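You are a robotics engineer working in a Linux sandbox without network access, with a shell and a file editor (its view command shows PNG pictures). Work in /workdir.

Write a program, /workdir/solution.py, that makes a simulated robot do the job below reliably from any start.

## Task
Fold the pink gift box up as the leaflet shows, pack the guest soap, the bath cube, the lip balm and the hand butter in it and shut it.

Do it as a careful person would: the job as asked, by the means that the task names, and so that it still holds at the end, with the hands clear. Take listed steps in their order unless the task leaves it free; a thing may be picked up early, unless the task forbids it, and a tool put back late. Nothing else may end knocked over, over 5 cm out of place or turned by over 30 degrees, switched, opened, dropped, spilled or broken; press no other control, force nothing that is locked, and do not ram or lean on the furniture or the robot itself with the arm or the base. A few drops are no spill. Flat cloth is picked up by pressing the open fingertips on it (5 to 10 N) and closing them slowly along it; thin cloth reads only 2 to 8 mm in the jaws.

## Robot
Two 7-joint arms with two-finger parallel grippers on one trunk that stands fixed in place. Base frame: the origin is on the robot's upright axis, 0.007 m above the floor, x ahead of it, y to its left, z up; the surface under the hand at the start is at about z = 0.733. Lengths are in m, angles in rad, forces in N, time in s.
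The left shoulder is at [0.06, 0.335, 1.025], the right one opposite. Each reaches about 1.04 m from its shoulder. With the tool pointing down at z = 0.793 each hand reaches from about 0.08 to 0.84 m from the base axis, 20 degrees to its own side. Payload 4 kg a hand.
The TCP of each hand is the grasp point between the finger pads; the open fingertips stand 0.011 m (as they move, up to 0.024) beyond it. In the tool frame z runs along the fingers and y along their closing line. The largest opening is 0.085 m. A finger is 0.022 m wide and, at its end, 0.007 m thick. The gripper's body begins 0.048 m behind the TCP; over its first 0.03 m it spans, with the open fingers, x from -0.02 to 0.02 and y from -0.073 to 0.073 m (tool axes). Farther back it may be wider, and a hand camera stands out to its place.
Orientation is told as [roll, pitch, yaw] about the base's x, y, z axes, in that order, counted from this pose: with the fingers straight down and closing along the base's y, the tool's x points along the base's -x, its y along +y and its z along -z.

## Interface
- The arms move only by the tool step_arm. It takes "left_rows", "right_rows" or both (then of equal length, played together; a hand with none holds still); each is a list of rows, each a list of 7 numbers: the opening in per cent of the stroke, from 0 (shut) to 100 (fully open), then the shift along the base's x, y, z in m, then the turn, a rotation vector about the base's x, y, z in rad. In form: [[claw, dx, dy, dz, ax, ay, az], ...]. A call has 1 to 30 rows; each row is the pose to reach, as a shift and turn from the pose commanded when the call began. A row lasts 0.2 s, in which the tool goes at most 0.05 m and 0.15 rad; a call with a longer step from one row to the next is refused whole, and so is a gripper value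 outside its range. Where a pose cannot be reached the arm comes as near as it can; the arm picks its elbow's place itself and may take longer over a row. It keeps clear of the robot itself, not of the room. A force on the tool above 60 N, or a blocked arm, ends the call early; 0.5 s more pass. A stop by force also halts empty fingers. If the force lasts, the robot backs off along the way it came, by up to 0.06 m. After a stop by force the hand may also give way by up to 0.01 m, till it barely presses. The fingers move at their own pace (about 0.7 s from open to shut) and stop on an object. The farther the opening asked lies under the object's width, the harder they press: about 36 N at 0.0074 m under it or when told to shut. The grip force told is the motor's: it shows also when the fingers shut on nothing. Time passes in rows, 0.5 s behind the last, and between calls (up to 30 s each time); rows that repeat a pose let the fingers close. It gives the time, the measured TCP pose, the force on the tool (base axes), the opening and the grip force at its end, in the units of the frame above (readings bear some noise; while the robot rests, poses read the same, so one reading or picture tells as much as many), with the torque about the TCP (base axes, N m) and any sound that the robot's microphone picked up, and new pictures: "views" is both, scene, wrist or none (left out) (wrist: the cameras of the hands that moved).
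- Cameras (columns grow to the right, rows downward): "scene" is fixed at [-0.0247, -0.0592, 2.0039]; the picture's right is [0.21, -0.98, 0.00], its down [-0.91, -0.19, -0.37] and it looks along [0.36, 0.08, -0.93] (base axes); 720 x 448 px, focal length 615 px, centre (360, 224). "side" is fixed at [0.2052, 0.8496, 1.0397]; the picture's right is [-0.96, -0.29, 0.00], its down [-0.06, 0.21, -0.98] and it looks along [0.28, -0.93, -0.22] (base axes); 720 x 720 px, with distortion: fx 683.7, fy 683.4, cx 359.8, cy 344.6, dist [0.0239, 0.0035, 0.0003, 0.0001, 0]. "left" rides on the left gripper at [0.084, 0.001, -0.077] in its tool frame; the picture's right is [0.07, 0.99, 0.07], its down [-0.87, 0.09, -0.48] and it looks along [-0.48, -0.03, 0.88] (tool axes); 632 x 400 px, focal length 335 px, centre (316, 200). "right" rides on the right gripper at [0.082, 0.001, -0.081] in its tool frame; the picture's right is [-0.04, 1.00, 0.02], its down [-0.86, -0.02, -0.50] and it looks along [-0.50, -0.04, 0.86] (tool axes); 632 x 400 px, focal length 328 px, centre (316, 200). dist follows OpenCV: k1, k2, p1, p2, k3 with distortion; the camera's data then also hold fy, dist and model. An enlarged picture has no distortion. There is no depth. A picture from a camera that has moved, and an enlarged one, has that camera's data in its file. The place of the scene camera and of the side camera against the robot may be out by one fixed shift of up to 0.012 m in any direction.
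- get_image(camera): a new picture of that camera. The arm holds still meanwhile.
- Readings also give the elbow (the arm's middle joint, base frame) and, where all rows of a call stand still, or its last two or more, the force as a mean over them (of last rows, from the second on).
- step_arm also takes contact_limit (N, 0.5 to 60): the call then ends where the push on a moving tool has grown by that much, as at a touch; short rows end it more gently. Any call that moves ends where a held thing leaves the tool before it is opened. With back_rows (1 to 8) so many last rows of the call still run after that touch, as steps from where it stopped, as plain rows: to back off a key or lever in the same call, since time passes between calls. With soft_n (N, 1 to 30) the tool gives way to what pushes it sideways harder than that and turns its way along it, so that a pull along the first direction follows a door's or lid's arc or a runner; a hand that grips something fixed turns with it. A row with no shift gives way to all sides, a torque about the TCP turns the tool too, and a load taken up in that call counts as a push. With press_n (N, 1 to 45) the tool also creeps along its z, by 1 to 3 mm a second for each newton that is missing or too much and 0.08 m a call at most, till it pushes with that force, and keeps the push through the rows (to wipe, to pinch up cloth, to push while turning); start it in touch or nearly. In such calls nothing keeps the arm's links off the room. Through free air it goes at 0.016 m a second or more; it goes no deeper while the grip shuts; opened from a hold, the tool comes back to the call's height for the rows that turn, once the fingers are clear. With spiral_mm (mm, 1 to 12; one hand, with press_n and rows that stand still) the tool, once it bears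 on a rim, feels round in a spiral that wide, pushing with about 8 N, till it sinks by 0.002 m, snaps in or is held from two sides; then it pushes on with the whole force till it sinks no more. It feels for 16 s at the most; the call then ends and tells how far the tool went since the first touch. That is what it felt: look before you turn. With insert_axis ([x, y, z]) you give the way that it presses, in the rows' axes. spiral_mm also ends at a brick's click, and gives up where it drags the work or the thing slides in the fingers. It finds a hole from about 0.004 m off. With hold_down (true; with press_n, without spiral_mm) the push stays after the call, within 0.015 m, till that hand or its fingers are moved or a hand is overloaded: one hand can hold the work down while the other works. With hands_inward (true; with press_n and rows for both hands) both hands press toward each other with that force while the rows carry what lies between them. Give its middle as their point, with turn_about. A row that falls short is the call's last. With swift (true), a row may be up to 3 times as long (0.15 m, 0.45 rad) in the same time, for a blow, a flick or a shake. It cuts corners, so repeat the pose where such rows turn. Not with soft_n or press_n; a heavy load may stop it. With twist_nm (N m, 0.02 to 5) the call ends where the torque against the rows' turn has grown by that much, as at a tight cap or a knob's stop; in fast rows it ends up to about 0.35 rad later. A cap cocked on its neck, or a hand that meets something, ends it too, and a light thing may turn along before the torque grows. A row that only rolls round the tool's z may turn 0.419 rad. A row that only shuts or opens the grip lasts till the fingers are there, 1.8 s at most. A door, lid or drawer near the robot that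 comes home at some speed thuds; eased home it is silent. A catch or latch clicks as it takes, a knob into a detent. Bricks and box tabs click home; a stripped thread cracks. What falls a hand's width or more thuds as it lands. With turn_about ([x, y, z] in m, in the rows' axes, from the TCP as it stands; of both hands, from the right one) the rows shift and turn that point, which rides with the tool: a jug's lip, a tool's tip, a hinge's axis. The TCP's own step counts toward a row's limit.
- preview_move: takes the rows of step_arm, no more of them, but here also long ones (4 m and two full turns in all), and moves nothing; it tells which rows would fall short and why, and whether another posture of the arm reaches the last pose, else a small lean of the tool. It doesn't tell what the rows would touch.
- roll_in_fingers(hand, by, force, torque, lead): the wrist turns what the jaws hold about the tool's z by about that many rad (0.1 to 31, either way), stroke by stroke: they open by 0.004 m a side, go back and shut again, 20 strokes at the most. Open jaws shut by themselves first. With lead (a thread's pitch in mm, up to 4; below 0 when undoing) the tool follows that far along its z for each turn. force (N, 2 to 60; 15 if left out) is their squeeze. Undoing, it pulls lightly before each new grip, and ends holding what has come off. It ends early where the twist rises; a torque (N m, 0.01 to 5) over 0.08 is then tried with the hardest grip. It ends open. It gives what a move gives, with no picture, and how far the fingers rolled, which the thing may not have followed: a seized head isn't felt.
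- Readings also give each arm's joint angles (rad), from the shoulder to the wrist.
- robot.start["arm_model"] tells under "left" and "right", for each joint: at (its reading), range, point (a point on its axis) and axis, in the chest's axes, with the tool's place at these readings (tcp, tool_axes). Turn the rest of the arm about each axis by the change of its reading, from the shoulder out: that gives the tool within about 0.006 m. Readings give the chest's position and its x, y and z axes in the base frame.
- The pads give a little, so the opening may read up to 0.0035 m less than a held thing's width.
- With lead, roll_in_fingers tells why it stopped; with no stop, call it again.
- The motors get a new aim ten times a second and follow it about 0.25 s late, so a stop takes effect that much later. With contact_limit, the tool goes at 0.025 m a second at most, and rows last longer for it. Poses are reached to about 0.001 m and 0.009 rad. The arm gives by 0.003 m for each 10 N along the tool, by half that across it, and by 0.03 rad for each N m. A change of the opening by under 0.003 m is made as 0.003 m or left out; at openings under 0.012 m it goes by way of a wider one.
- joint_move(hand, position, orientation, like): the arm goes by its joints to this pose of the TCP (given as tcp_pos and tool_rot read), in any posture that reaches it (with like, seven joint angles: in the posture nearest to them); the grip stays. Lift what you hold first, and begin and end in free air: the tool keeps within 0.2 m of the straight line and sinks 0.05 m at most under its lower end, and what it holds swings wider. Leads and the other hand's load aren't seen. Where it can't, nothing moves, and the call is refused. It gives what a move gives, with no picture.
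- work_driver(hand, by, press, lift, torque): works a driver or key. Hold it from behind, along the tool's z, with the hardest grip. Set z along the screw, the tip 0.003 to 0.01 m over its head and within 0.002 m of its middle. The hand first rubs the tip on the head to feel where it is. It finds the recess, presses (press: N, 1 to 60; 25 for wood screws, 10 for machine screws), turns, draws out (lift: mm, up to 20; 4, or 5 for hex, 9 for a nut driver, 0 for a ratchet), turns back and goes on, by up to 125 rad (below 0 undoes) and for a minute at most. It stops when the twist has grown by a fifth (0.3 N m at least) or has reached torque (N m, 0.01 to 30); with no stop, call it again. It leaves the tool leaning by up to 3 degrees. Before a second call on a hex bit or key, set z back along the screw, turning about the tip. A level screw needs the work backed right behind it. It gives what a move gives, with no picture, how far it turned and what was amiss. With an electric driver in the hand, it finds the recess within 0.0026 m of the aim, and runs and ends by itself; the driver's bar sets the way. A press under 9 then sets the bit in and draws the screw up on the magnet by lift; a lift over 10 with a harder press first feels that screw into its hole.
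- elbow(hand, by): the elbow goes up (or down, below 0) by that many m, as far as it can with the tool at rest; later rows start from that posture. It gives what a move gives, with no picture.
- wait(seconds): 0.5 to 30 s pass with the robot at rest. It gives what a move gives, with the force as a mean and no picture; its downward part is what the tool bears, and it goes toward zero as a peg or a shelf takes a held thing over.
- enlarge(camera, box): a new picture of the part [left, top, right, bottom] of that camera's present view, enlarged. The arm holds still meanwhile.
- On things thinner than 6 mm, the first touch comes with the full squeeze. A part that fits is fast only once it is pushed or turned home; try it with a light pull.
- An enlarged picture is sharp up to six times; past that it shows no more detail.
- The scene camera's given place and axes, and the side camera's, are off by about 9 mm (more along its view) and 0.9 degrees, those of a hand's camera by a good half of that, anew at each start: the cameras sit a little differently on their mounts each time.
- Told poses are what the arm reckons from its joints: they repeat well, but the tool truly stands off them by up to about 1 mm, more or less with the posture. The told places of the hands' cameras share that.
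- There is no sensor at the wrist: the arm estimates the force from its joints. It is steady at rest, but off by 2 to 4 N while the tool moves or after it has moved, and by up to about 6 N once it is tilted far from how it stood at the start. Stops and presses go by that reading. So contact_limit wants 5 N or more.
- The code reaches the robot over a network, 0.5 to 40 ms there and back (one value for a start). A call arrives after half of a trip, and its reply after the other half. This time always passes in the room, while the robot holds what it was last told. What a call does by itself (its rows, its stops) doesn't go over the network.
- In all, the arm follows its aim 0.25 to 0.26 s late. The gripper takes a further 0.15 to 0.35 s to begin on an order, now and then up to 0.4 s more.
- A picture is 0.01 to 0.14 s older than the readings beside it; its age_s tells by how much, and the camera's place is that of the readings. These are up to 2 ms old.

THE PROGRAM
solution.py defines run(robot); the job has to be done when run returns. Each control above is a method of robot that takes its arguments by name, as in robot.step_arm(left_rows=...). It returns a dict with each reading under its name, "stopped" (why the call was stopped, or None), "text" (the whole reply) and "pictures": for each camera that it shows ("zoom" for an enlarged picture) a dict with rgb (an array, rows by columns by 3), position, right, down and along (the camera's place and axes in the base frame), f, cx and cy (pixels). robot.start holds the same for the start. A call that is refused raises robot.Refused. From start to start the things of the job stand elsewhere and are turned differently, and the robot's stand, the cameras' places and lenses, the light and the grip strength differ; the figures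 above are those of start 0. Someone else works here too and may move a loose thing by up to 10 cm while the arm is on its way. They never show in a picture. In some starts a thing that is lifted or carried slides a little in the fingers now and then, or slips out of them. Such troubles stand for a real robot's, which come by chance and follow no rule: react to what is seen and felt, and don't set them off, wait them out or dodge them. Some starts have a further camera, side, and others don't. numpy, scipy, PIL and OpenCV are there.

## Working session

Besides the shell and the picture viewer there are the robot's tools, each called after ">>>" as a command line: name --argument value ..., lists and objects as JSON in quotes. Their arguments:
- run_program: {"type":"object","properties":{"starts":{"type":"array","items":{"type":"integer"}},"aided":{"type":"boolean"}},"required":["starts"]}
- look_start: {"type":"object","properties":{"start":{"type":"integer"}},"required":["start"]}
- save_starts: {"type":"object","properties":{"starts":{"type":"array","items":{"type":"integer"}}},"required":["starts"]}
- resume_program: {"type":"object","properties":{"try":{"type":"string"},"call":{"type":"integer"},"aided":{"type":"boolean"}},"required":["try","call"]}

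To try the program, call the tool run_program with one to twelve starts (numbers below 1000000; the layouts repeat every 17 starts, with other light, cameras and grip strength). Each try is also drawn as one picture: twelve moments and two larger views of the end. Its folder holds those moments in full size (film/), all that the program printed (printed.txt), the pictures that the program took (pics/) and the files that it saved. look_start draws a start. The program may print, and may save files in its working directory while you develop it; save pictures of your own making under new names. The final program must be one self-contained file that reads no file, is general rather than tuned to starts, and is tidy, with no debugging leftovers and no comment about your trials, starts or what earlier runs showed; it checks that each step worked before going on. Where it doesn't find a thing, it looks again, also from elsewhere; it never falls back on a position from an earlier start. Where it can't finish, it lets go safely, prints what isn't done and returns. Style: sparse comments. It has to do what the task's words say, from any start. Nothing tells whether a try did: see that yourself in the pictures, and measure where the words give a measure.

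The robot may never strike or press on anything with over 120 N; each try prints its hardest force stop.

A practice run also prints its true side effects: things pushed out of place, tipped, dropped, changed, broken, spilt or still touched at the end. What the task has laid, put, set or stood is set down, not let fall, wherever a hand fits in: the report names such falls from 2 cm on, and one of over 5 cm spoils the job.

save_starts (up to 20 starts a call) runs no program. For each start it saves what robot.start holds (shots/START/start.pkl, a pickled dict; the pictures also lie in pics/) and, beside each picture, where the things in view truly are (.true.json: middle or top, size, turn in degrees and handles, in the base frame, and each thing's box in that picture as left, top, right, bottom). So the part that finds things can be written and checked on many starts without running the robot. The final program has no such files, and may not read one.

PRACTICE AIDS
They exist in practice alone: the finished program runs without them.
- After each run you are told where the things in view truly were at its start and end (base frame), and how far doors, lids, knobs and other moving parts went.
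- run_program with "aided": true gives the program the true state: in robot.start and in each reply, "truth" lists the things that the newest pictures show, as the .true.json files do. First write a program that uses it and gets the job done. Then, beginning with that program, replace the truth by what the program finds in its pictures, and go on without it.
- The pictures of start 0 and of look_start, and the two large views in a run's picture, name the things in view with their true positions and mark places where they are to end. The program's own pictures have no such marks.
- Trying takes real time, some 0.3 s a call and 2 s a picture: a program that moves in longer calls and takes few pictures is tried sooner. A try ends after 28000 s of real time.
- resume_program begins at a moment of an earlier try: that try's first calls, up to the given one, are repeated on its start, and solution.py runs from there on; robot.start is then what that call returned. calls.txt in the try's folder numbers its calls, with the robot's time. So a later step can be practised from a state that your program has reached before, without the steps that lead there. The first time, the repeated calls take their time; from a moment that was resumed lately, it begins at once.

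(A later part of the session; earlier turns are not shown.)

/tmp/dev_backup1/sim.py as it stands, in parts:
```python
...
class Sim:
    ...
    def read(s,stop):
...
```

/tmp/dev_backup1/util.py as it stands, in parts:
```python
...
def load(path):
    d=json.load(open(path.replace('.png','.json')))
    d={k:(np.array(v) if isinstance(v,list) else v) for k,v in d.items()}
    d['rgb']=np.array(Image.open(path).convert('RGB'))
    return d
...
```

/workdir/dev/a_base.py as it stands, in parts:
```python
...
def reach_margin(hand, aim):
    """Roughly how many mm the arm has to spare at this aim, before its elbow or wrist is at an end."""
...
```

```bash
cd /workdir/dev && ls -la && cat a_base.py
```

```text
total 116
drwxr-xr-x 2 agent agent  4096 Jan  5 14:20 .
drwxr-xr-x 8 agent agent  4096 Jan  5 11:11 ..
-rw-r--r-- 1 agent agent  7363 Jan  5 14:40 a_base.py
-rw-r--r-- 1 agent agent 18254 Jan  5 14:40 c_job.py
-rw-r--r-- 1 agent agent  5599 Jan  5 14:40 d_dev.py
-rw-r--r-- 1 agent agent  1058 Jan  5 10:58 e1.py
-rw-r--r-- 1 agent agent  1259 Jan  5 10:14 e2.py
-rw-r--r-- 1 agent agent   520 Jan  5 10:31 e3.py
-rw-r--r-- 1 agent agent   162 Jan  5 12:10 flt.sh
-rw-r--r-- 1 agent agent  1179 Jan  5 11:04 geo.py
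-rwxr-xr-x 1 agent agent    54 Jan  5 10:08 last.sh
-rw-r--r-- 1 agent agent   793 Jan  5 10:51 lay.py
-rw-r--r-- 1 agent agent  4439 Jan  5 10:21 lib0.py
-rwxr-xr-x 1 agent agent   274 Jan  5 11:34 mk.sh
-rw-r--r-- 1 agent agent   954 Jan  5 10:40 mont.py
-rwxr-xr-x 1 agent agent    84 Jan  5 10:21 out.sh
-rw-r--r-- 1 agent agent  1024 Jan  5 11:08 rs.py
-rw-r--r-- 1 agent agent 11435 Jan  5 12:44 sim.py
-rw-r--r-- 1 agent agent   335 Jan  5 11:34 st.py
-rw-r--r-- 1 agent agent   876 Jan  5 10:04 util.py
"""Folds the pink gift box, packs the four gifts and shuts the lid.

Lengths are in mm and angles in degrees. The box frame has its origin on the table under the
middle of the box's floor, x along the box to the right, y toward the lid and z up.
"""
import re

import cv2
import numpy as np
from scipy.spatial.transform import Rotation

SIDE = {'left': -1, 'right': 1}
OTHER = {'left': 'right', 'right': 'left'}
TOOL_DOWN = np.diag([-1., 1., -1.])
CARD = 3.0
SLOTS = {'guest soap': (33, 25), 'bath cube': (36, -19), 'lip balm': (-38, -19), 'hand butter': (-40, 25)}
WALL_FOOT = np.array([90.8, 1.5])


class Failed(Exception):
    pass


def vec(*a):
    return np.array(a, float)


def rot(x=0., y=0., z=0.):
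    return cv2.Rodrigues(np.radians(vec(x, y, z)))[0]


def polar(r, a):
    return r * vec(np.cos(np.radians(a)), np.sin(np.radians(a)))


def wrap(a, period=360):
    return (a + period / 2) % period - period / 2


def span(a, b, step):
    return np.linspace(a, b, int(np.ceil(abs(b - a) / step)) + 1)


def make_panels():
    """name: (parent, point on the crease, axis of the crease, outline on the flat blank)"""
    def whole(half):
        return half + [(-x, y) for x, y in half[::-1]]

    panels = {
        'floor': (None, (0, 0), (0, 0), whole([(90.8, -54), (90.8, 54)])),
        'front wall': ('floor', (0, -54), (-1, 0), whole([(4, -101.7), (9, -106), (10.5, -111.4),
                                                          (87.5, -111.4), (87.5, -54)])),
        'back wall': ('floor', (0, 54), (1, 0), whole([(87.5, 54), (87.5, 112)])),
        'lid': ('back wall', (0, 112), (1, 0), whole([(79.5, 112), (79.5, 216.3)])),
        'tuck flap': ('lid', (0, 216.3), (1, 0), whole([(74.5, 216.3), (74.5, 247), (72, 257),
                                                        (63.5, 265.5), (53, 268)])),
    }
    ear = [(87.5, 56.5), (133, 56.5), (136.5, 60.5), (136.5, 93), (112, 106.5), (87.5, 109)]
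    wing = [(79.5, 114), (88, 115.7), (103, 125), (116, 140.5), (128, 159.5), (128, 193), (79.5, 209.5)]
    for side, s in SIDE.items():
        for name, parent, at, outline in (
                ('front ear', 'front wall', 87.5, [(x, -y) for x, y in ear[::-1]]),
                ('back ear', 'back wall', 87.5, ear),
                ('lid wing', 'lid', 79.5, wing),
                ('outer wall', 'floor', 90.8, [(90.8, -55), (148.7, -55.3), (148.7, 55.3), (90.8, 55)]),
                ('wall top', side + ' outer wall', 148.7, [(148.7, -51), (155.5, -51), (155.5, 51), (148.7, 51)]),
                ('inner wall', side + ' wall top', 155.5, [(155.5, -51), (210.7, -48), (210.7, 48), (155.5, 51)])):
            panels[f'{side} {name}'] = (parent, (s * at, 0), (0, -s), [(s * x, y) for x, y in outline[::s]])
    return panels


PANELS = make_panels()


def tip_offset(gap):
    """How far the fingertips stand beyond the TCP at this opening."""
    return np.sqrt(57.5 ** 2 - (gap / 2 - 5.7) ** 2) - 33


def finger_standoff(end, angle):
    """From the middle of the shut fingertips to the middle of a wall they touch; 180 is square on."""
    corners = ((6.5, 0), (13, 6)) if end > 0 else ((11, 0),)
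    return CARD / 2 + max(corner @ polar(1, 90 - angle) for corner in np.array(corners))


def tool_pose(aim):
    """An aim is fingertip x, y, z, lean of the wrist along x and y, yaw and gap, in the base frame."""
    axes = rot(-aim[4], aim[3]) @ rot(z=aim[5]) @ TOOL_DOWN
    return aim[:3] - axes[:, 2] * tip_offset(aim[6]), axes


def raised(aim, by):
    return aim + vec(0, 0, by, 0, 0, 0, 0)


def reach_margin(hand, aim):
    """Roughly how many mm the arm has to spare at this aim, before its elbow or wrist is at an end."""
    place, axes = tool_pose(aim)
    line = place - 309.5 * axes[:, 2] - (60, -335 * SIDE[hand], 1025)
    length = np.linalg.norm(line)
    line /= length
    up = vec(0, 0, 1) - line[2] * line
    bend = np.arccos(np.clip((length ** 2 + 314.4 ** 2 - 420.8 ** 2) / (2 * length * 314.4), -1, 1))
    forearm = np.cos(bend) * line - np.sin(bend) * up / np.linalg.norm(up)
    return min(length - 245, 730 - length, 4 * (117 - np.degrees(np.arccos(forearm @ axes[:, 2]))))


def turn_between(a, b):
    return Rotation.from_matrix(b @ a.T).as_rotvec()


class Arms:
    def __init__(self, robot):
        self.robot = robot
        self.reading = robot.start
        self.aim = {h: self.measured(h) for h in SIDE}
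        self.clicks = 0

    def measured(self, hand, gap=None):
        turn = Rotation.from_euler('xyz', self.reading[hand + '_tool_rot']).as_matrix()
        up = turn[:, 2]
        lean = up[:2] * np.degrees(np.arccos(np.clip(up[2], -1, 1))) / max(np.hypot(*up[:2]), 1e-9)
        flat = rot(lean[1], -lean[0]) @ turn
        middle = -SIDE[hand] * 90
        yaw = middle + wrap(np.degrees(np.arctan2(flat[1, 0], flat[0, 0])) - middle)
        gap = min(self.gap(hand), 85) if gap is None else gap
        tip = 1000 * vec(*self.reading[hand + '_tcp_pos']) - up * tip_offset(gap)
        return np.r_[tip, lean, yaw, gap]

    def gap(self, hand):
        return max(0., 1000 * self.reading[hand + '_finger_gap'])

    def force(self, hand):
        return vec(*self.reading[hand + '_wrist_force'])

    def move(self, ways, step=45., hold=0, carrying=False, **options):
        """Leads each hand through its list of aims, at most `step` mm a row."""
        ways = {h: list(np.reshape(w, (-1, 7))) for h, w in ways.items()}
        now = {h: self.aim[h] for h in ways}
        rows = []
        for i in range(max(map(len, ways.values()))):
            goal = {h: w[min(i, len(w) - 1)] for h, w in ways.items()}
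            count = 1
            for h in ways:
                shift, turn = np.linalg.norm((goal[h] - now[h])[:6].reshape(2, 3), axis=1)
                reach = abs(tip_offset(goal[h][6]) - tip_offset(now[h][6]))
                count = max(count, shift / step, turn / 8.3, (shift + reach + .45 * turn) / 49)
            count = int(np.ceil(count - 1e-6))
            rows += [{h: now[h] + (goal[h] - now[h]) * k / count for h in ways} | {'gap': goal}
                     for k in range(1, count + 1)]
            now = goal
        rows += rows[-1:] * hold
        while rows:
            part = rows[:30]
            call = {}
            for h in ways:
                place, axes = tool_pose(self.aim[h])
                call[h + '_rows'] = [np.r_[row['gap'][h][6] / .85, (tool_pose(row[h])[0] - place) / 1000,
                                           turn_between(axes, tool_pose(row[h])[1])].tolist() for row in part]
            self.note(self.robot.step_arm(**call, **options))
            stop = 'out of reach' if 'out of reach' in self.reading['text'] else self.reading['stopped']
            ended = re.search(r'stopped in row (\d+)', stop or '')
            done = int(ended[1]) if ended else len(part)
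            for h in ways:
                self.aim[h] = self.measured(h, part[done - 1][h][6]) if stop else part[-1][h].copy()
            if stop and (carrying or 'left the tool' not in stop):
                return stop
            rows = rows[done - bool(stop):]
        return None

    def wait(self, seconds):
        self.note(self.robot.wait(seconds=seconds))

    def note(self, reading):
        self.reading = reading
        self.clicks += sum(line.count('click') for line in reading['text'].splitlines() if 'heard' in line)
```

```bash
cd /workdir/dev && cat c_job.py
```

```text
class Job:
    def __init__(self, robot):
        self.robot = robot
        self.arms = Arms(robot)
        self.origin = np.zeros(3)
        self.yaw = -90.
        self.angle = dict.fromkeys(PANELS, 0.)

    def at(self, hand, x, y, z, out=0., back=0., spin=0., gap=0., point=(0, 0, 0)):
        """The aim that puts `point` (from the fingertips, hand upright) at a place in the box frame.

        x and the lean `out` count toward the hand's own side; `spin` turns its camera inward.
        """
        s = SIDE[hand]
        tip = vec(s * x, y, z) - rot(-back, s * out) @ (vec(*point) * (s, 1, 1))
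        frame = rot(z=self.yaw)
        lean = frame @ vec(s * out, back, 0)
        return np.r_[self.origin + frame @ tip, lean[:2], self.yaw + 90 - s * spin, gap]

    def shifted(self, hand, x=0., y=0., z=0., gap=None):
        aim = self.arms.aim[hand].copy()
        aim[:3] += rot(z=self.yaw) @ vec(SIDE[hand] * x, y, z)
        if gap is not None:
            aim[6] = gap
        return aim

    def tip(self, hand):
        return rot(z=-self.yaw) @ (self.arms.measured(hand)[:3] - self.origin)

    def go(self, hand, *aims, **options):
        self.both(**{hand: aims}, **options)

    def both(self, **options):
        ways = {h: options.pop(h) for h in SIDE if h in options}
        stop = self.arms.move(ways, **options)
        if stop:
            raise Failed(f'an arm was stopped: {stop}')

    def lookout(self, hand):
        return self.at(hand, 170, -10, 175, 42, 0, 90, 60)

    def stand_back(self, hand, *way):
        self.go(hand, *way, self.lookout(hand))

    def press(self, hand, x, y, force, out=35, back=0, step=10):
        self.go(hand, self.at(hand, x, y, CARD + 2.5 - .42 * force, out, back), step=step)

    def drag_blank(self, place, yaw):
        """Slides the flat blank with a fingertip of each hand."""
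        origin, start = self.origin.copy(), self.yaw
        ways = {h: [] for h in SIDE}
        for part in np.linspace(0, 1, 7):
            self.origin[:2] = origin[:2] + min(1, 2 * part) * (place - origin[:2])
            self.yaw = start + part * (yaw - start)
            for h in SIDE:
                ways[h].append(self.at(h, 120, 0, -6, spin=60))
        for h, s in SIDE.items():
            way = ways[h] = np.array(ways[h])
            way[:, 3:5] = max(((x, -s * y) for x in range(-20, 31, 10) for y in (5, 15, 25, 35)), key=lambda lean: min(
                60, *[reach_margin(h, np.r_[aim[:3], lean, aim[5:]]) for aim in way]) - np.hypot(lean[0], lean[1] + s * 15))
            way[:, 2] += [abs(tool_pose(aim)[1][2, :2]) @ (11, 6.5) for aim in way]
        self.both(**{h: raised(ways[h][0], 60) for h in SIDE})
        self.both(**{h: raised(ways[h][0], 15) for h in SIDE}, step=25)
        self.both(**{h: ways[h][0] for h in SIDE}, step=6)
        self.both(**ways, step=15)
        self.both(**{h: [raised(ways[h][-1], 50), self.lookout(h)] for h in SIDE})

    def front_edge(self, angle, bite, above=0.):
        """The right hand's aim with the inner edge of a pad against the blank's front edge."""
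        y, z = polar(165.4 - bite, angle)
        return self.at('right', 30, 54 - y, z + above - .3, 0, -7, 90, 30, point=(0, -15, 0))

    def feel_table(self):
        self.go('right', self.front_edge(0, -9, 10), step=25)
        if not self.arms.move({'right': self.front_edge(0, -9, -12)}, step=2.5, contact_limit=6):
            raise Failed('the table was not felt where the cameras show it')
        return self.tip('right')[2] - 2.6

    def break_back_crease(self):
        """Lifts the front half by its edge, so that it stays a little off the table."""
        self.both(left=self.at('left', 0, 84, 40, 35, 8), right=self.front_edge(0, -9, 50))
        table = self.feel_table()
        self.go('left', self.at('left', 0, 84, 12, 35, 8), step=20)
        self.press('left', 0, 84, 22, back=8)
        self.go('right', self.front_edge(0, -8, table), self.front_edge(0, 10, table), step=5)
        self.go('right', *[self.front_edge(a, 10, table) for a in (1, 3, *span(6, 46, 5))], step=15)
        self.arms.wait(2.5)
        self.go('right', *[self.front_edge(a, b) for a, b in ((38, 10), (30, 9), (24, 6), (22, -14))], step=15)
        self.go('right', self.at('right', 30, -125, 70, 0, -15, 180))
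        self.look('floor')

    def behind_wall(self, end, angle, radius, x, out, lean):
        """The right hand's aim with its fingertips on the outside of the front (end -1) or back (1) wall."""
        y, z = vec(54, 1.5) + polar(radius, angle) + polar(finger_standoff(end, angle + lean), angle - 90)
        return self.at('right', x, end * y, z, out, end * lean, 90 if end > 0 else 180)

    def overfold_wall(self, end, x, out, lean, goal):
        """Presses a wall that lies at 128 degrees on to `goal` and lets its crease set."""
        angle = 128.
        for _ in range(20):
            force = np.linalg.norm(self.arms.force('right'))
            y, z = polar(np.clip(min(.9 * (goal - angle), .6 * (30 - force)), 0, 12), angle + 88)
            self.go('right', self.shifted('right', y=end * y, z=z), step=6)
            y, z = self.tip('right')[1:] * (end, 1) - (54, 1.5)
            radius = np.hypot(y, z)
            angle = np.degrees(np.arctan2(z, y) + np.arcsin(finger_standoff(end, goal + lean) / radius))
            if angle > goal - 1:
                break
        self.go('right', self.behind_wall(end, goal + 5, radius, x, out, lean))
        self.arms.wait(7)

    def raise_front_wall(self):
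        def under(angle, bite):
            y, z = polar(57.4 - bite, angle)
            return self.at('right', 30, -54 - y, z, 0, -22, 180, point=(0, 11, 12))

        self.go('right', under(26, -22), under(25, 8), step=15)
        self.go('left', self.at('left', 0, 84, 45, 35), self.at('left', 30, 15, 40, 35), step=25)
        self.press('left', 30, 15, 28, step=6)
        self.go('right', *[under(a, np.interp(a, (25, 50), (10, 6))) for a in span(25, 60, 8)], step=8)
        self.angle['floor'] = 0.
        self.look('front wall', 'back wall')
        arc = [self.behind_wall(-1, a, 46, 30, 0, 22) for a in span(65, 128, 10)]
        self.go('right', *arc, step=10)
        self.overfold_wall(-1, 30, 0, 22, 147)
        self.go('right', *arc[:2:-1], self.at('right', 30, -88, 52, 0, -18, 180), step=10)
        self.stand_back('right', self.shifted('right', z=60))
        self.go('left', self.shifted('left', z=30), self.at('left', 138, 0, 20, 42))
        self.press('left', 138, 0, 32, 42)
        self.look('front wall', 'back wall')

    def raise_back_wall(self):
        def flap(angle, x=52):
            return self.behind_wall(1, angle, 184, x, 55, 0)

        self.go('right', flap(32, 105), flap(8, 105))
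        rise = [flap(a) for a in span(8, 130, 7)]
        slide = [self.behind_wall(1, a, r, 0, 15, 18) for a, r in ((130, 184), (127, 100), (126, 45))]
        self.go('right', *rise, step=24)
        self.go('right', *slide, step=20)
        self.overfold_wall(1, 0, 15, 18, 151)
        self.go('right', *slide[::-1], step=15)
        self.go('right', *rise[:7:-1], step=24)
        self.stand_back('right', self.shifted('right', x=120))
        self.look('back wall')

    def pinch_front_wall(self, hand, z=22):
        y = -54 - 35 / np.tan(np.radians(self.angle['front wall']))
        self.go(hand, self.at(hand, 75, y, 85, 28, 0, 90, 30), hold=1)
        self.go(hand, self.at(hand, 40, y, z, 28, 0, 90, 30), step=20)
        self.go(hand, self.at(hand, 40, -54, z, 28, 0, 90, 0), hold=4)
        self.go(hand, self.shifted(hand, z=-2))
        self.look('front wall')

    def let_front_wall_go(self, hand):
        self.go(hand, self.shifted(hand, z=3, gap=30), hold=3)
        self.stand_back(hand, self.at(hand, 70, -54, 85, 28, 0, 90, 30), self.at(hand, 130, -54, 130, 35, 0, 90, 30))

    def fold_front_ear(self, hand):
        arc = [self.at(hand, *(vec(87.5, -54) + polar(40, a)), 22, 8) for a in span(-65, 140, 15)]
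        self.go(hand, self.at(hand, 130, -80, 100, 8), raised(arc[0], 50))
        self.go(hand, *arc, step=15)
        self.arms.wait(6)
        self.go(hand, *arc[:7:-1], step=15)
        self.go(hand, self.shifted(hand, x=15, z=60))

    def fold_back_ear(self, hand):
        push = [self.at(hand, *(vec(87.5, 55) + polar(42, -a)), np.interp(a, (0, 50), (18, 22)), 52, 5,
                        point=(-6.5, -11, 0)) for a in span(-45, 50, 15)]
        self.go(hand, self.at(hand, 175, 30, 50, 48), self.at(hand, 165, 105, 25, 52, 5), push[0])
        self.go(hand, *push, self.at(hand, 110, 21, 17, 48, -8), step=15)
        arc = [self.at(hand, *(vec(87.5, 54) + polar(38, -a)), 16, out, -14)
               for a, out in ((70, 40), (90, 25), (110, 15), (130, 10), (143, 10))]
        self.go(hand, *arc, step=12)
        self.arms.wait(6)
        self.go(hand, *arc[::-1], self.at(hand, 120, 15, 16, 40, -14), step=15)
        self.stand_back(hand, self.at(hand, 190, 0, 60, 40))
        self.look('back wall', hand + ' front ear', hand + ' back ear')

    def right_back_wall(self, hand):
        """Stands the back wall upright again with the tuck flap between the open fingers."""
        def fork(y, x=52):
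            return self.at(hand, x, y, 184, 55, 0, 90, 80)

        now = self.on_lid(0, 0, 22)[0]
        self.go(hand, fork(now, 150), fork(now, 100))
        self.go(hand, fork(now), fork(-12), step=20)
        self.arms.wait(3)
        self.go(hand, fork(20), step=8)
        self.go(hand, fork(80), fork(90), fork(94), fork(97), step=25)
        self.stand_back(hand, fork(75), fork(75, 150))
        self.look('back wall')

    def finger(self, hand, place, out, gap):
        """The aim that puts the back of the inner finger at this x and z."""
        return self.at(hand, place[0], -6, place[1], out, 0, 0, gap, point=(-gap / 2 - 8, 0, 0))

    def sweep(self, hand, start, end, gap):
        return [self.finger(hand, WALL_FOOT + polar(101, a), 42, gap) for a in span(start, end, 8)]

    def lift_side(self, hand):
        """Gets a finger under the side panel; while that lies flat, the other hand tips the box up."""
        holder = OTHER[hand]
        if self.angle[hand + ' outer wall'] < 25:
            grip = self.arms.aim[holder].copy()
            self.both(**{hand: [self.finger(hand, (235, 50), 42, 0), self.finger(hand, (230, 13), 42, 0)],
                         holder: self.at(holder, 40, -54, 33, 33, 0, 90)})
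            self.go(hand, self.finger(hand, (196, 13), 42, 0), step=15)
            self.go(holder, grip)
        else:
            self.go(hand, self.finger(hand, (225, 130), 35, 0), self.finger(hand, (220, 30), 42, 0))
        self.go(hand, *self.sweep(hand, 10, 45, 0), step=15)
        self.look(hand + ' outer wall')

    def crease_side(self, hand):
        self.go(hand, *self.sweep(hand, 45, 93, 0), *self.sweep(hand, 85, 30, 0), step=15)
        self.stand_back(hand, self.finger(hand, (220, 70), 35, 0), self.finger(hand, (220, 130), 35, 0))
        self.look(hand + ' outer wall')

    def roll_side(self, hand):
        """Rolls the side over the ears and squeezes it till its tabs click into the floor."""
        def jaws(z, gap, out):
            return self.at(hand, 93, -6, z + 37, out, gap=gap, point=(gap / 2, 0, 37))

        self.go(hand, *self.sweep(hand, 45, 88, 32), step=15)
        over = ((105, 41, 36), (120, 39, 30), (140, 37, 24), (160, 34, 16), (184, 32, 10))
        self.go(hand, *[self.finger(hand, vec(87, 59.4) + polar(r, a), out, 34) for a, r, out in over], step=10)
        self.arms.wait(6)
        self.go(hand, self.finger(hand, (54, 40), 3, 34), self.finger(hand, (54, 26), 0, 34), jaws(14, 37, -8), step=7)
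        for gap, out in ((30, -6.5), (24, -4.5), (18, -2), (13, 0)):
            self.go(hand, jaws(16, gap, out), hold=1)
        self.go(hand, jaws(16, 9, 0), hold=5)
        self.go(hand, jaws(7, 9, 0), step=3)
        self.go(hand, self.at(hand, 87, -6, 12, gap=30), hold=3)
        self.go(hand, self.at(hand, 87, -6, 75, gap=30))
        self.go(hand, self.at(hand, 87, -6, 73, 15, point=(5, 0, 0)), hold=2)
        self.go(hand, self.at(hand, 87, -6, 52, 15, point=(5, 0, 0)), step=5)

    def hold_box(self, hand):
        """Presses on the outer edge of a finished side, clear of the lid's way."""
        self.go(hand, self.at(hand, 110, -10, 100, 38), self.at(hand, 92, -10, 68, 38), hold=1)
        self.go(hand, self.at(hand, 92, -10, 60, 38), self.at(hand, 90.5, -10, 48, 38), step=4)
        self.look()

    def fold_sides(self):
        self.stand_back('left', self.shifted('left', z=80))
        for hand in ('right', 'left'):
            self.pinch_front_wall(OTHER[hand])
            self.fold_front_ear(hand)
            self.fold_back_ear(hand)
            if hand == 'right':
                self.let_front_wall_go('left')
                self.look('front wall')
        self.right_back_wall('left')
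        self.lift_side('left')
        self.crease_side('left')
        self.let_front_wall_go('right')
        self.look('front wall')
        self.pinch_front_wall('left')
        self.lift_side('right')
        self.roll_side('right')
        self.let_front_wall_go('left')
        self.look()
        self.lift_side('left')
        self.roll_side('left')
        self.both(**{h: [self.shifted(h, z=50), self.lookout(h)] for h in SIDE})
        self.look()

    def pack(self, name):
        x, y = SLOTS[name]
        gift = self.find_gift(name)
        grip = np.r_[gift.place, gift.foot + 8.5, polar(-9, gift.yaw), gift.yaw, gift.width + 14]
        self.go('right', raised(grip, 130), raised(grip, 45))
        self.find_gift(name)
        self.go('right', grip, step=15)
        self.go('right', self.shifted('right', gap=gift.width - 4), hold=4)
        width = self.arms.gap('right')

        def slot(z):
            return self.at('right', x, y, CARD + 8.5 + .09 * width + z, -10 * np.sign(x), -9, 0, gift.width - 4)

        over = self.at('right', 150, -5, 88, 0, -9, 0, gift.width - 4)
        self.go('right', self.shifted('right', z=40), over, slot(72), step=35)
        self.go('right', slot(12), step=15)
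        self.go('right', slot(0), step=4)
        self.go('right', self.shifted('right', gap=width + 7), hold=3)
        self.go('right', self.shifted('right', x=-4 * np.sign(x), y=-3, z=22), step=10)
        self.go('right', self.at('right', 0, 0, 110, 0, -9, 0, 60))
        self.look()

    def on_lid(self, lid, flap, along, off=0.):
        """y and z of the place `along` the tuck flap from its crease and `off` its middle, outward."""
        turn = self.angle['back wall'] + lid
        hinge = vec(54, 1.5) + polar(58, self.angle['back wall'])
        return hinge + polar(104.3, turn) + polar(along, turn + flap) + polar(off, turn + flap - 90)

    def fold_tuck_flap(self, goal=112):
        def grip(flap, gap, x=58):
            return self.at('right', x, *self.on_lid(1, flap, 36), 90, 0, 179 - self.angle['back wall'] - flap, gap)

        self.go('right', grip(0, 40, 140))
        self.go('right', grip(0, 40), step=25)
        self.go('right', grip(0, 6), hold=4)
        self.go('right', *[grip(a, 6) for a in span(0, goal, 8)])
        self.arms.wait(4)
        self.go('right', *[grip(a, 6) for a in span(goal, 60, 8)])
        self.go('right', grip(60, 20), hold=2)
        self.stand_back('right', grip(60, 20, 160))
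        self.look('tuck flap')

    def fold_wing(self, hand, gap=12):
        def fork(angle):
            x, y = vec(79.5, 57) + polar(41, -angle)
            back = np.interp(angle, (30, 60, 90), (13, 6.5, 0))
            return self.at(hand, x, y, 110, 60, 0, 90, 56, point=(-11, -28 - back, 0))

        self.go(hand, self.at(hand, 160, 110, 130, 60, 0, 90, 56), fork(-20))
        self.go(hand, *[fork(a) for a in span(-20, 135, 12)], step=15)
        self.go(hand, self.at(hand, 50, 59, 110, 60, 0, 90, gap, point=(-11, gap / 2, 0)), hold=3, step=5)
        self.arms.wait(6)
        self.go(hand, fork(135), hold=2)
        self.go(hand, fork(110), fork(85), self.at(hand, 150, 40, 130, 60, 0, 90, 56), step=15)
        self.stand_back(hand)
        self.look(hand + ' lid wing')

    def lower_lid(self):
        def behind(lid):
            off = finger_standoff(1, self.angle['back wall'] + lid + 8)
            return self.at('right', 10, *self.on_lid(lid, 0, -20, off), 28, 8, 90, point=(11, 0, 0))

        self.go('right', self.at('right', 130, 100, 180, 35, 5, 90), behind(-12))
        self.go('right', *[behind(a) for a in (*span(-12, 54, 10), *span(46, 14, 8))], step=15)
        self.stand_back('right', self.shifted('right', z=40))
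        self.look('lid', 'tuck flap')

    def on_corner(self, lid, flap, above=0.):
        """The right hand's aim with one fingertip on the lid and the other on the tuck flap."""
        front, rear = self.on_lid(lid, flap, 27, 1.5), self.on_lid(lid, 0, -22, 1.5)
        y, z = rear - front
        middle = (front + rear) / 2 + polar(above, 65 + lid)
        return self.at('right', -10, *middle, 12, -np.degrees(np.arctan2(z, y)), 90, np.hypot(y, z), point=(8, 0, 0))

    def tuck_lid_in(self, flap=113):
        self.go('right', self.on_corner(30, 45, 35) + vec(0, -60, 15, 0, 0, 0, 0), self.on_corner(30, 45, 30))
        self.go('right', self.on_corner(31, 65), self.on_corner(45, 90), self.on_corner(56, flap), step=5)
        self.go('right', *[self.on_corner(a, flap) for a in span(56, 71, 3)])
        self.go('right', self.on_corner(75, 80), self.on_corner(80, 30), step=3)
        self.go('right', self.on_corner(84, 0), self.on_corner(94, 0), step=3)
        self.arms.wait(8)
        self.go('right', self.on_corner(84, 0), step=2)
        self.stand_back('right', self.shifted('right', z=70))
        self.look('lid')

    def shut(self):
        self.pinch_front_wall('left', 38)
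        self.fold_tuck_flap()
        self.fold_wing('right')
        self.let_front_wall_go('left')
        self.look()
        self.pinch_front_wall('right', 38)
        self.fold_wing('left')
        self.let_front_wall_go('right')
        self.look()
        self.hold_box('left')
        self.lower_lid()
        self.tuck_lid_in()
        self.stand_back('left', self.shifted('left', x=5, z=30))
        self.look('lid')
```

```bash
cd /workdir/dev && cat d_dev.py mk.sh util.py flt.sh out.sh last.sh mont.py; cat rs.py
```

```text
import time
def fm(v): return '['+' '.join('%.0f'%x for x in v)+']'
def short(n): return ''.join('G' if w=='wing' else w[0] for w in n.split())
class Dev(Job):
    verbose=True
    def __init__(s,robot):
        Job.__init__(s,robot); s.T={}; s.rec=[]; s.shown={}; s.note(robot.start); s.sim=type(robot).__name__=='Sim'
        st=globals().get('STATE')
        if st:
            s.origin=vec(*st['origin']); s.yaw=st['yaw']; s.angle=st['angle']; s.shown=st['shown']; s.arms.aim={h:vec(*a) for h,a in st['aim'].items()}
            s.T={**st['T'],**s.T}
        mv,wt=s.arms.move,s.arms.wait
        def move(ways,*a,**k):
            if s.sim:
                import sys
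                f=sys._getframe(1)
                while f.f_code.co_name in ('go','both','press','stand_back'): f=f.f_back
                for h,w in ways.items():
                    for q in np.reshape(w,(-1,7)): s.rec.append((f.f_code.co_name,h,q-np.r_[s.origin,0,0,0,0]))
                    m=min(reach_margin(h,q+(-14,41,-7,0,0,0,0)) for q in np.reshape(w,(-1,7)))
                    if m<25 and s.verbose: print('REACH',h,round(m))
            r=mv(ways,*a,**k); s.log(ways); return r
        def wait(t): wt(t); s.log({})
        s.arms.move,s.arms.wait=move,wait
    def note(s,r):
        for t in r.get('truth') or []: s.T[t['name'].replace('pink gift box ','')]=t
    def log(s,hs):
        import sys
        r=s.arms.reading; s.note(r); B=rot(z=s.yaw).T; o=[]
        f=sys._getframe(2)
        while f.f_code.co_name in ('go','both','press','stand_back'): f=f.f_back
        for h in hs:
            e=B@(s.arms.measured(h)-s.arms.aim[h])[:3]; F=B@s.arms.force(h); ea=(s.arms.measured(h)-s.arms.aim[h])[3:6]
            if abs(e).max()>1.7 or abs(F).max()>3.5: o.append(f'{h[0].upper()}e{fm(e)}F{fm(F)}')
            if abs(ea).max()>2.5: o.append(f'{h[0].upper()}rot{fm(ea)}')
            if abs(s.arms.gap(h)-s.arms.aim[h][6])>1.5: o.append(f'{h[0].upper()}gap{s.arms.gap(h):.1f}')
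        b=s.T.get('pink gift box')
        if b:
            v=np.r_[B@(vec(*b['centre'])*1000-s.origin)-(0,0,1.5),b['yaw']-s.yaw,b['tilt']]
            if abs(v).max()>1.6: o.append('box'+fm(v))
        for n,t in s.T.items():
            if 'now' in t and abs(t['now']-s.shown.get(n,0))>1.4: s.shown[n]=t['now']; o.append('%s=%.0f'%(short(n),t['now']))
        if s.sim:
            o.append('| '+' '.join('%s:%.0f'%kv for kv in s.robot.cont.items() if kv[1]>.15)); s.robot.cont={}
            if s.robot.film: s.robot.snap('%s %d'%(r['t'],f.f_lineno),**s.robot.view)
        o+=[l[:160] for l in r['text'].split('\n') if l and not l.startswith(('t:','left_','right_','chest','left joints allow','right joints allow'))]
        if not s.sim:
            import json
            open('states.txt','a').write(json.dumps(dict(t=r['t'],origin=list(s.origin),yaw=s.yaw,angle=s.angle,shown=s.shown,aim={h:list(a) for h,a in s.arms.aim.items()},T={n:{k:v for k,v in t.items() if k in ('centre','yaw','tilt','now','size','foot_top_z')} for n,t in s.T.items()}),default=float)+'\n')
        if s.verbose and o: print(r['t'],f.f_code.co_name[-6:],*o)
    def locate(s,*a,**k):
        if 'pink gift box' not in s.T: s.note(s.robot.get_image(camera='scene'))
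        b=s.T['pink gift box']; z=s.origin[2] or b['foot_top_z'][0]*1000-(0 if s.sim else .5)
        if b['tilt']<3: s.origin=vec(b['centre'][0]*1000,b['centre'][1]*1000,z); s.yaw=b['yaw']
        for n in PANELS:
            if n in s.T: s.angle[n]=s.T[n]['now']
    def look(s,*a):
        if not s.sim:
            import pickle
            P={}
            for c in ('left','right'):
                r=s.robot.get_image(camera=c); s.note(r); P[c]=r['pictures'][c]
            s.dump('look',P,r,a)
        s.locate()
    def dump(s,kind,P,r,a):
        import pickle,sys
        s.nd=getattr(s,'nd',0)+1
        P={c:dict(p,rgb=cv2.imencode('.png',np.asarray(p['rgb'],np.uint8))[1]) for c,p in P.items()}
        pickle.dump(dict(kind=kind,fn=sys._getframe(2).f_code.co_name,P=P,r={k:v for k,v in r.items() if k!='pictures'},a=a,T=dict(s.T)),open('d%03d.pkl'%s.nd,'wb'))
    def find_gift(s,name):
        import types
        r=s.robot.get_image(camera='right'); s.note(r)
        if not s.sim: s.dump('gift',r['pictures'],r,(name,))
        t=s.T[name]; sz=[1000*v for v in t['size']]
        if name=='guest soap': yaw=wrap(t['yaw']+(90 if sz[0]>sz[1] else 0)+60,180)-60
        elif name=='bath cube': yaw=wrap(t['yaw']+20,90)-20
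        else: yaw=0
        return types.SimpleNamespace(place=vec(*t['centre'][:2])*1000,foot=t['foot_top_z'][0]*1000,yaw=yaw,width=max(sz[:2]))
    def views(s):
        s.locate(); yaw=s.yaw; s.yaw=-90
        s.both(**{h:s.lookout(h) for h in SIDE}); s.look()
        if not s.sim:
            r=s.robot.get_image(camera='scene'); s.dump('scene',r['pictures'],r,())
        for h in SIDE:
            for y,spin in ((-10,0),(110,180)):
                s.yaw=-90
                s.go(h,max((s.at(h,70,y,140,o,0,spin,60) for o in (10,20,30,40)),key=lambda a:min(40,reach_margin(h,a))))
                if not s.sim: r=s.robot.get_image(camera=h); s.dump('cal',r['pictures'],r,())
            s.stand_back(h)
        s.yaw=yaw
    def all(s):
        s.views(); t=np.mean([s.T[n]['centre'][1] for n in SLOTS])*1000
        s.drag_blank(vec(max(s.origin[0]-15,370),t+355),-90); s.look()
        s.break_back_crease(); s.raise_front_wall(); s.raise_back_wall(); s.fold_sides()
        s.hold_box('left')
        for n in SLOTS: s.pack(n)
        s.stand_back('right'); s.stand_back('left',s.shifted('left',x=5,z=30)); s.look(); s.shut()
#!/bin/bash
# mk.sh 'body of run' [TRY CALL]
cd /workdir/dev; { cat a_base.py; [ -f b_eyes.py ] && cat b_eyes.py; cat c_job.py d_dev.py; python3 st.py $2 $3; echo; echo "def run(robot):"; echo "$1" | sed 's/^/    /'; } > ../solution.py; python3 -m py_compile ../solution.py
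import json, numpy as np, cv2
from PIL import Image
def load(path):
    d=json.load(open(path.replace('.png','.json')))
    d={k:(np.array(v) if isinstance(v,list) else v) for k,v in d.items()}
    d['rgb']=np.array(Image.open(path).convert('RGB'))
    return d
def proj(c,P):
    d=np.asarray(P)-c['position']
    z=d@c['along']; x=d@c['right']/z; y=d@c['down']/z
    if 'dist' in c:
        k1,k2,p1,p2,k3=c['dist']; r2=x*x+y*y; g=1+k1*r2+k2*r2**2+k3*r2**3
        x,y=x*g+2*p1*x*y+p2*(r2+2*x*x),y*g+p1*(r2+2*y*y)+2*p2*x*y
    return np.stack([c['cx']+c['f']*x,c['cy']+c.get('fy',c['f'])*y],-1)
def rect(c,o,ex,ey,xr,yr,res):
    xs=np.arange(xr[0],xr[1],res); ys=np.arange(yr[1],yr[0],-res)
    X,Y=np.meshgrid(xs,ys)
    P=np.array(o)+X[...,None]*ex+Y[...,None]*ey
    uv=proj(c,P).astype(np.float32)-0.5
    return cv2.remap(c['rgb'],uv[...,0],uv[...,1],cv2.INTER_CUBIC)
sed 's/[LR]pad.fw:[0-9]*//; s/ [lr][fb]e.[lr][a-z]*:[0-9]\b//g; s/ [A-Za-z]*\/[A-Za-z]*:[0-3]\b//g; s/  */ /g' | grep -v '^[0-9.]* [a-z_>]* \(box[^]]*] \)\?| *$'
#!/bin/bash
cd /workdir; date; d=$(dev/last.sh); head -c -${1:-1700} $d/printed.txt
#!/bin/bash
ls -d /workdir/runs/* | sort -V | tail -1
import sys,glob,os,subprocess
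from PIL import Image, ImageDraw
args=sys.argv[1:]
d=args.pop(0) if args and os.path.isdir(args[0]) else subprocess.check_output(['/workdir/dev/last.sh']).decode().strip()
cols=int(args.pop(0)) if args else 3
fs=[f for f in sorted(glob.glob(d+'/pics/*.png')) if not os.path.basename(f).startswith('000')]
if args: fs=[f for f in fs if any(a in os.path.basename(f) for a in args)]
if not fs: Image.new("RGB",(8,8)).save("/tmp/m.png"); sys.exit()
w=min(720,1800//cols)
ims=[Image.open(f).convert('RGB') for f in fs]; ims=[i.resize((w,i.height*w//i.width),Image.LANCZOS) for i in ims]
rows=[ims[i:i+cols] for i in range(0,len(ims),cols)]
W=Image.new('RGB',(w*cols,sum(max(i.height for i in r) for r in rows))); y=0;k=0
for r in rows:
    for j,i in enumerate(r):
        W.paste(i,(j*w,y)); ImageDraw.Draw(W).text((j*w+3,y+3),os.path.basename(fs[k]),fill=(255,255,0)); k+=1
    y+=max(i.height for i in r)
W.save('/tmp/m.png')
"""rs.py LOAD SAVE 'code' [film] [k=v ...]"""
import sys,pickle,os; os.chdir('/workdir/dev')
from sim import *
G=dict(globals()); 
for f in ('c_job.py','d_dev.py'): exec(compile(open(f).read(),f,'exec'),G)
kw=dict(a.split('=') for a in sys.argv[4:] if '=' in a); kw={k:eval(v) for k,v in kw.items()}
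view={k:kw.pop(k) for k in ('eye','at','f') if k in kw}
s=Sim(**kw); s.film='film' in sys.argv; s.view=view
K=('cmd','g','gt','rest','peak','latched')
if sys.argv[1]!='-':
    st=pickle.load(open('/tmp/st_'+sys.argv[1],'rb')); s.d.qpos[:]=st['q']; s.m.qpos_spring[:]=st['qs']; s.d.time=st['t']
    for k in K: setattr(s,k,st[k])
    s.crease(0); mujoco.mj_forward(s.m,s.d); s.start=s.read(None)
j=G['Dev'](s); j.origin[2]=740; j.locate()
if sys.argv[1]!='-': j.arms.aim=st['aim']; j.shown=st['shown']
try: exec(sys.argv[3],dict(G,j=j,s=s))
finally: s.sheet()
pickle.dump(dict({k:getattr(s,k) for k in K},q=s.d.qpos.copy(),qs=s.m.qpos_spring.copy(),t=s.d.time,aim=j.arms.aim,shown=j.shown),open('/tmp/st_'+sys.argv[2],'wb'))
```

```bash
cd /workdir/dev && cat > /tmp/rm.py <<'E'
import pickle,numpy as np
exec(open('/workdir/dev/a_base.py').read())
rec=pickle.load(open('/tmp/rec.pkl','rb'))
print(len(rec))
rec=[r for r in rec if r[0] not in('drag_blank','views','pack')]
for z in (735,750):
  print('z',z)
  for x in (340,360,380,400,420,440,460,480):
    o=[]
    for y in (0,50,100,150,200,250,300,350):
        m=min((reach_margin(h,a+np.r_[x,y,z,0,0,0,0]),n,h) for n,h,a in rec[::1])
        o.append('%4d%s%-6s'%(m[0],m[2][0].upper(),m[1][-6:]))
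    print(x,*o)
E
python3 /tmp/rm.py
```

```text
558
z 735
340  -28Rck_ear  -22Rck_ear  -26Lnt_ear  -39Lnt_ear  -41Lnt_ear  -31Lnt_ear  -16Rlid_in  -55Rlid_in
360   -8Rck_ear   -2Rck_ear   -8Lnt_ear  -21Lnt_ear  -22Lnt_ear  -13Lnt_ear  -28Rlid_in  -67Rlid_in
380   11Rck_ear   16Rck_ear    9Lnt_ear   -1Lnt_ear   -3Lnt_ear   -4Rlid_in  -40Rlid_in  -79Rlid_in
400   30Rck_ear   36Rck_ear   27Lnt_ear   17Lnt_ear   15Lnt_ear  -17Rlid_in  -53Rlid_in  -91Rlid_in
420   50Rck_ear   55Rck_ear   46Lnt_ear   33Rlid_in    2Rlid_in  -31Rlid_in  -66Rlid_in -103Rlid_in
440   70Rck_ear   73Rlid_in   47Rlid_in   18Rlid_in  -12Rlid_in  -45Rlid_in  -80Rlid_in -116Rlid_in
460   79Rlid_in   56Rlid_in   31Rlid_in    3Rlid_in  -27Rlid_in  -59Rlid_in  -93Rlid_in -129Rlid_in
480   60Rk_wall   39Rlid_in   14Rlid_in  -12Rlid_in  -42Rlid_in  -74Rlid_in -107Rlid_in -143Rlid_in
z 750
340  -30Rck_ear  -23Rck_ear  -21Lnt_ear  -34Lnt_ear  -36Lnt_ear  -26Lnt_ear  -19Rlid_in  -58Rlid_in
360  -10Rck_ear   -4Rck_ear   -4Lnt_ear  -16Lnt_ear  -18Lnt_ear   -8Lnt_ear  -31Rlid_in  -70Rlid_in
380    9Rck_ear   15Rck_ear   13Lnt_ear    2Lnt_ear    0Lnt_ear   -7Rlid_in  -44Rlid_in  -82Rlid_in
400   29Rck_ear   35Rck_ear   31Lnt_ear   21Lnt_ear   13Rlid_in  -21Rlid_in  -56Rlid_in  -94Rlid_in
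420   49Rck_ear   54Rck_ear   50Lnt_ear   30Rlid_in   -1Rlid_in  -34Rlid_in  -69Rlid_in -106Rlid_in
440   69Rck_ear   69Rlid_in   43Rlid_in   15Rlid_in  -15Rlid_in  -48Rlid_in  -83Rlid_in -119Rlid_in
460   74Rlid_in   53Rlid_in   27Rlid_in    0Rlid_in  -30Rlid_in  -62Rlid_in  -96Rlid_in -132Rlid_in
480   58Rlid_in   36Rlid_in   11Rlid_in  -15Rlid_in  -45Rlid_in  -77Rlid_in -110Rlid_in -145Rlid_in
```

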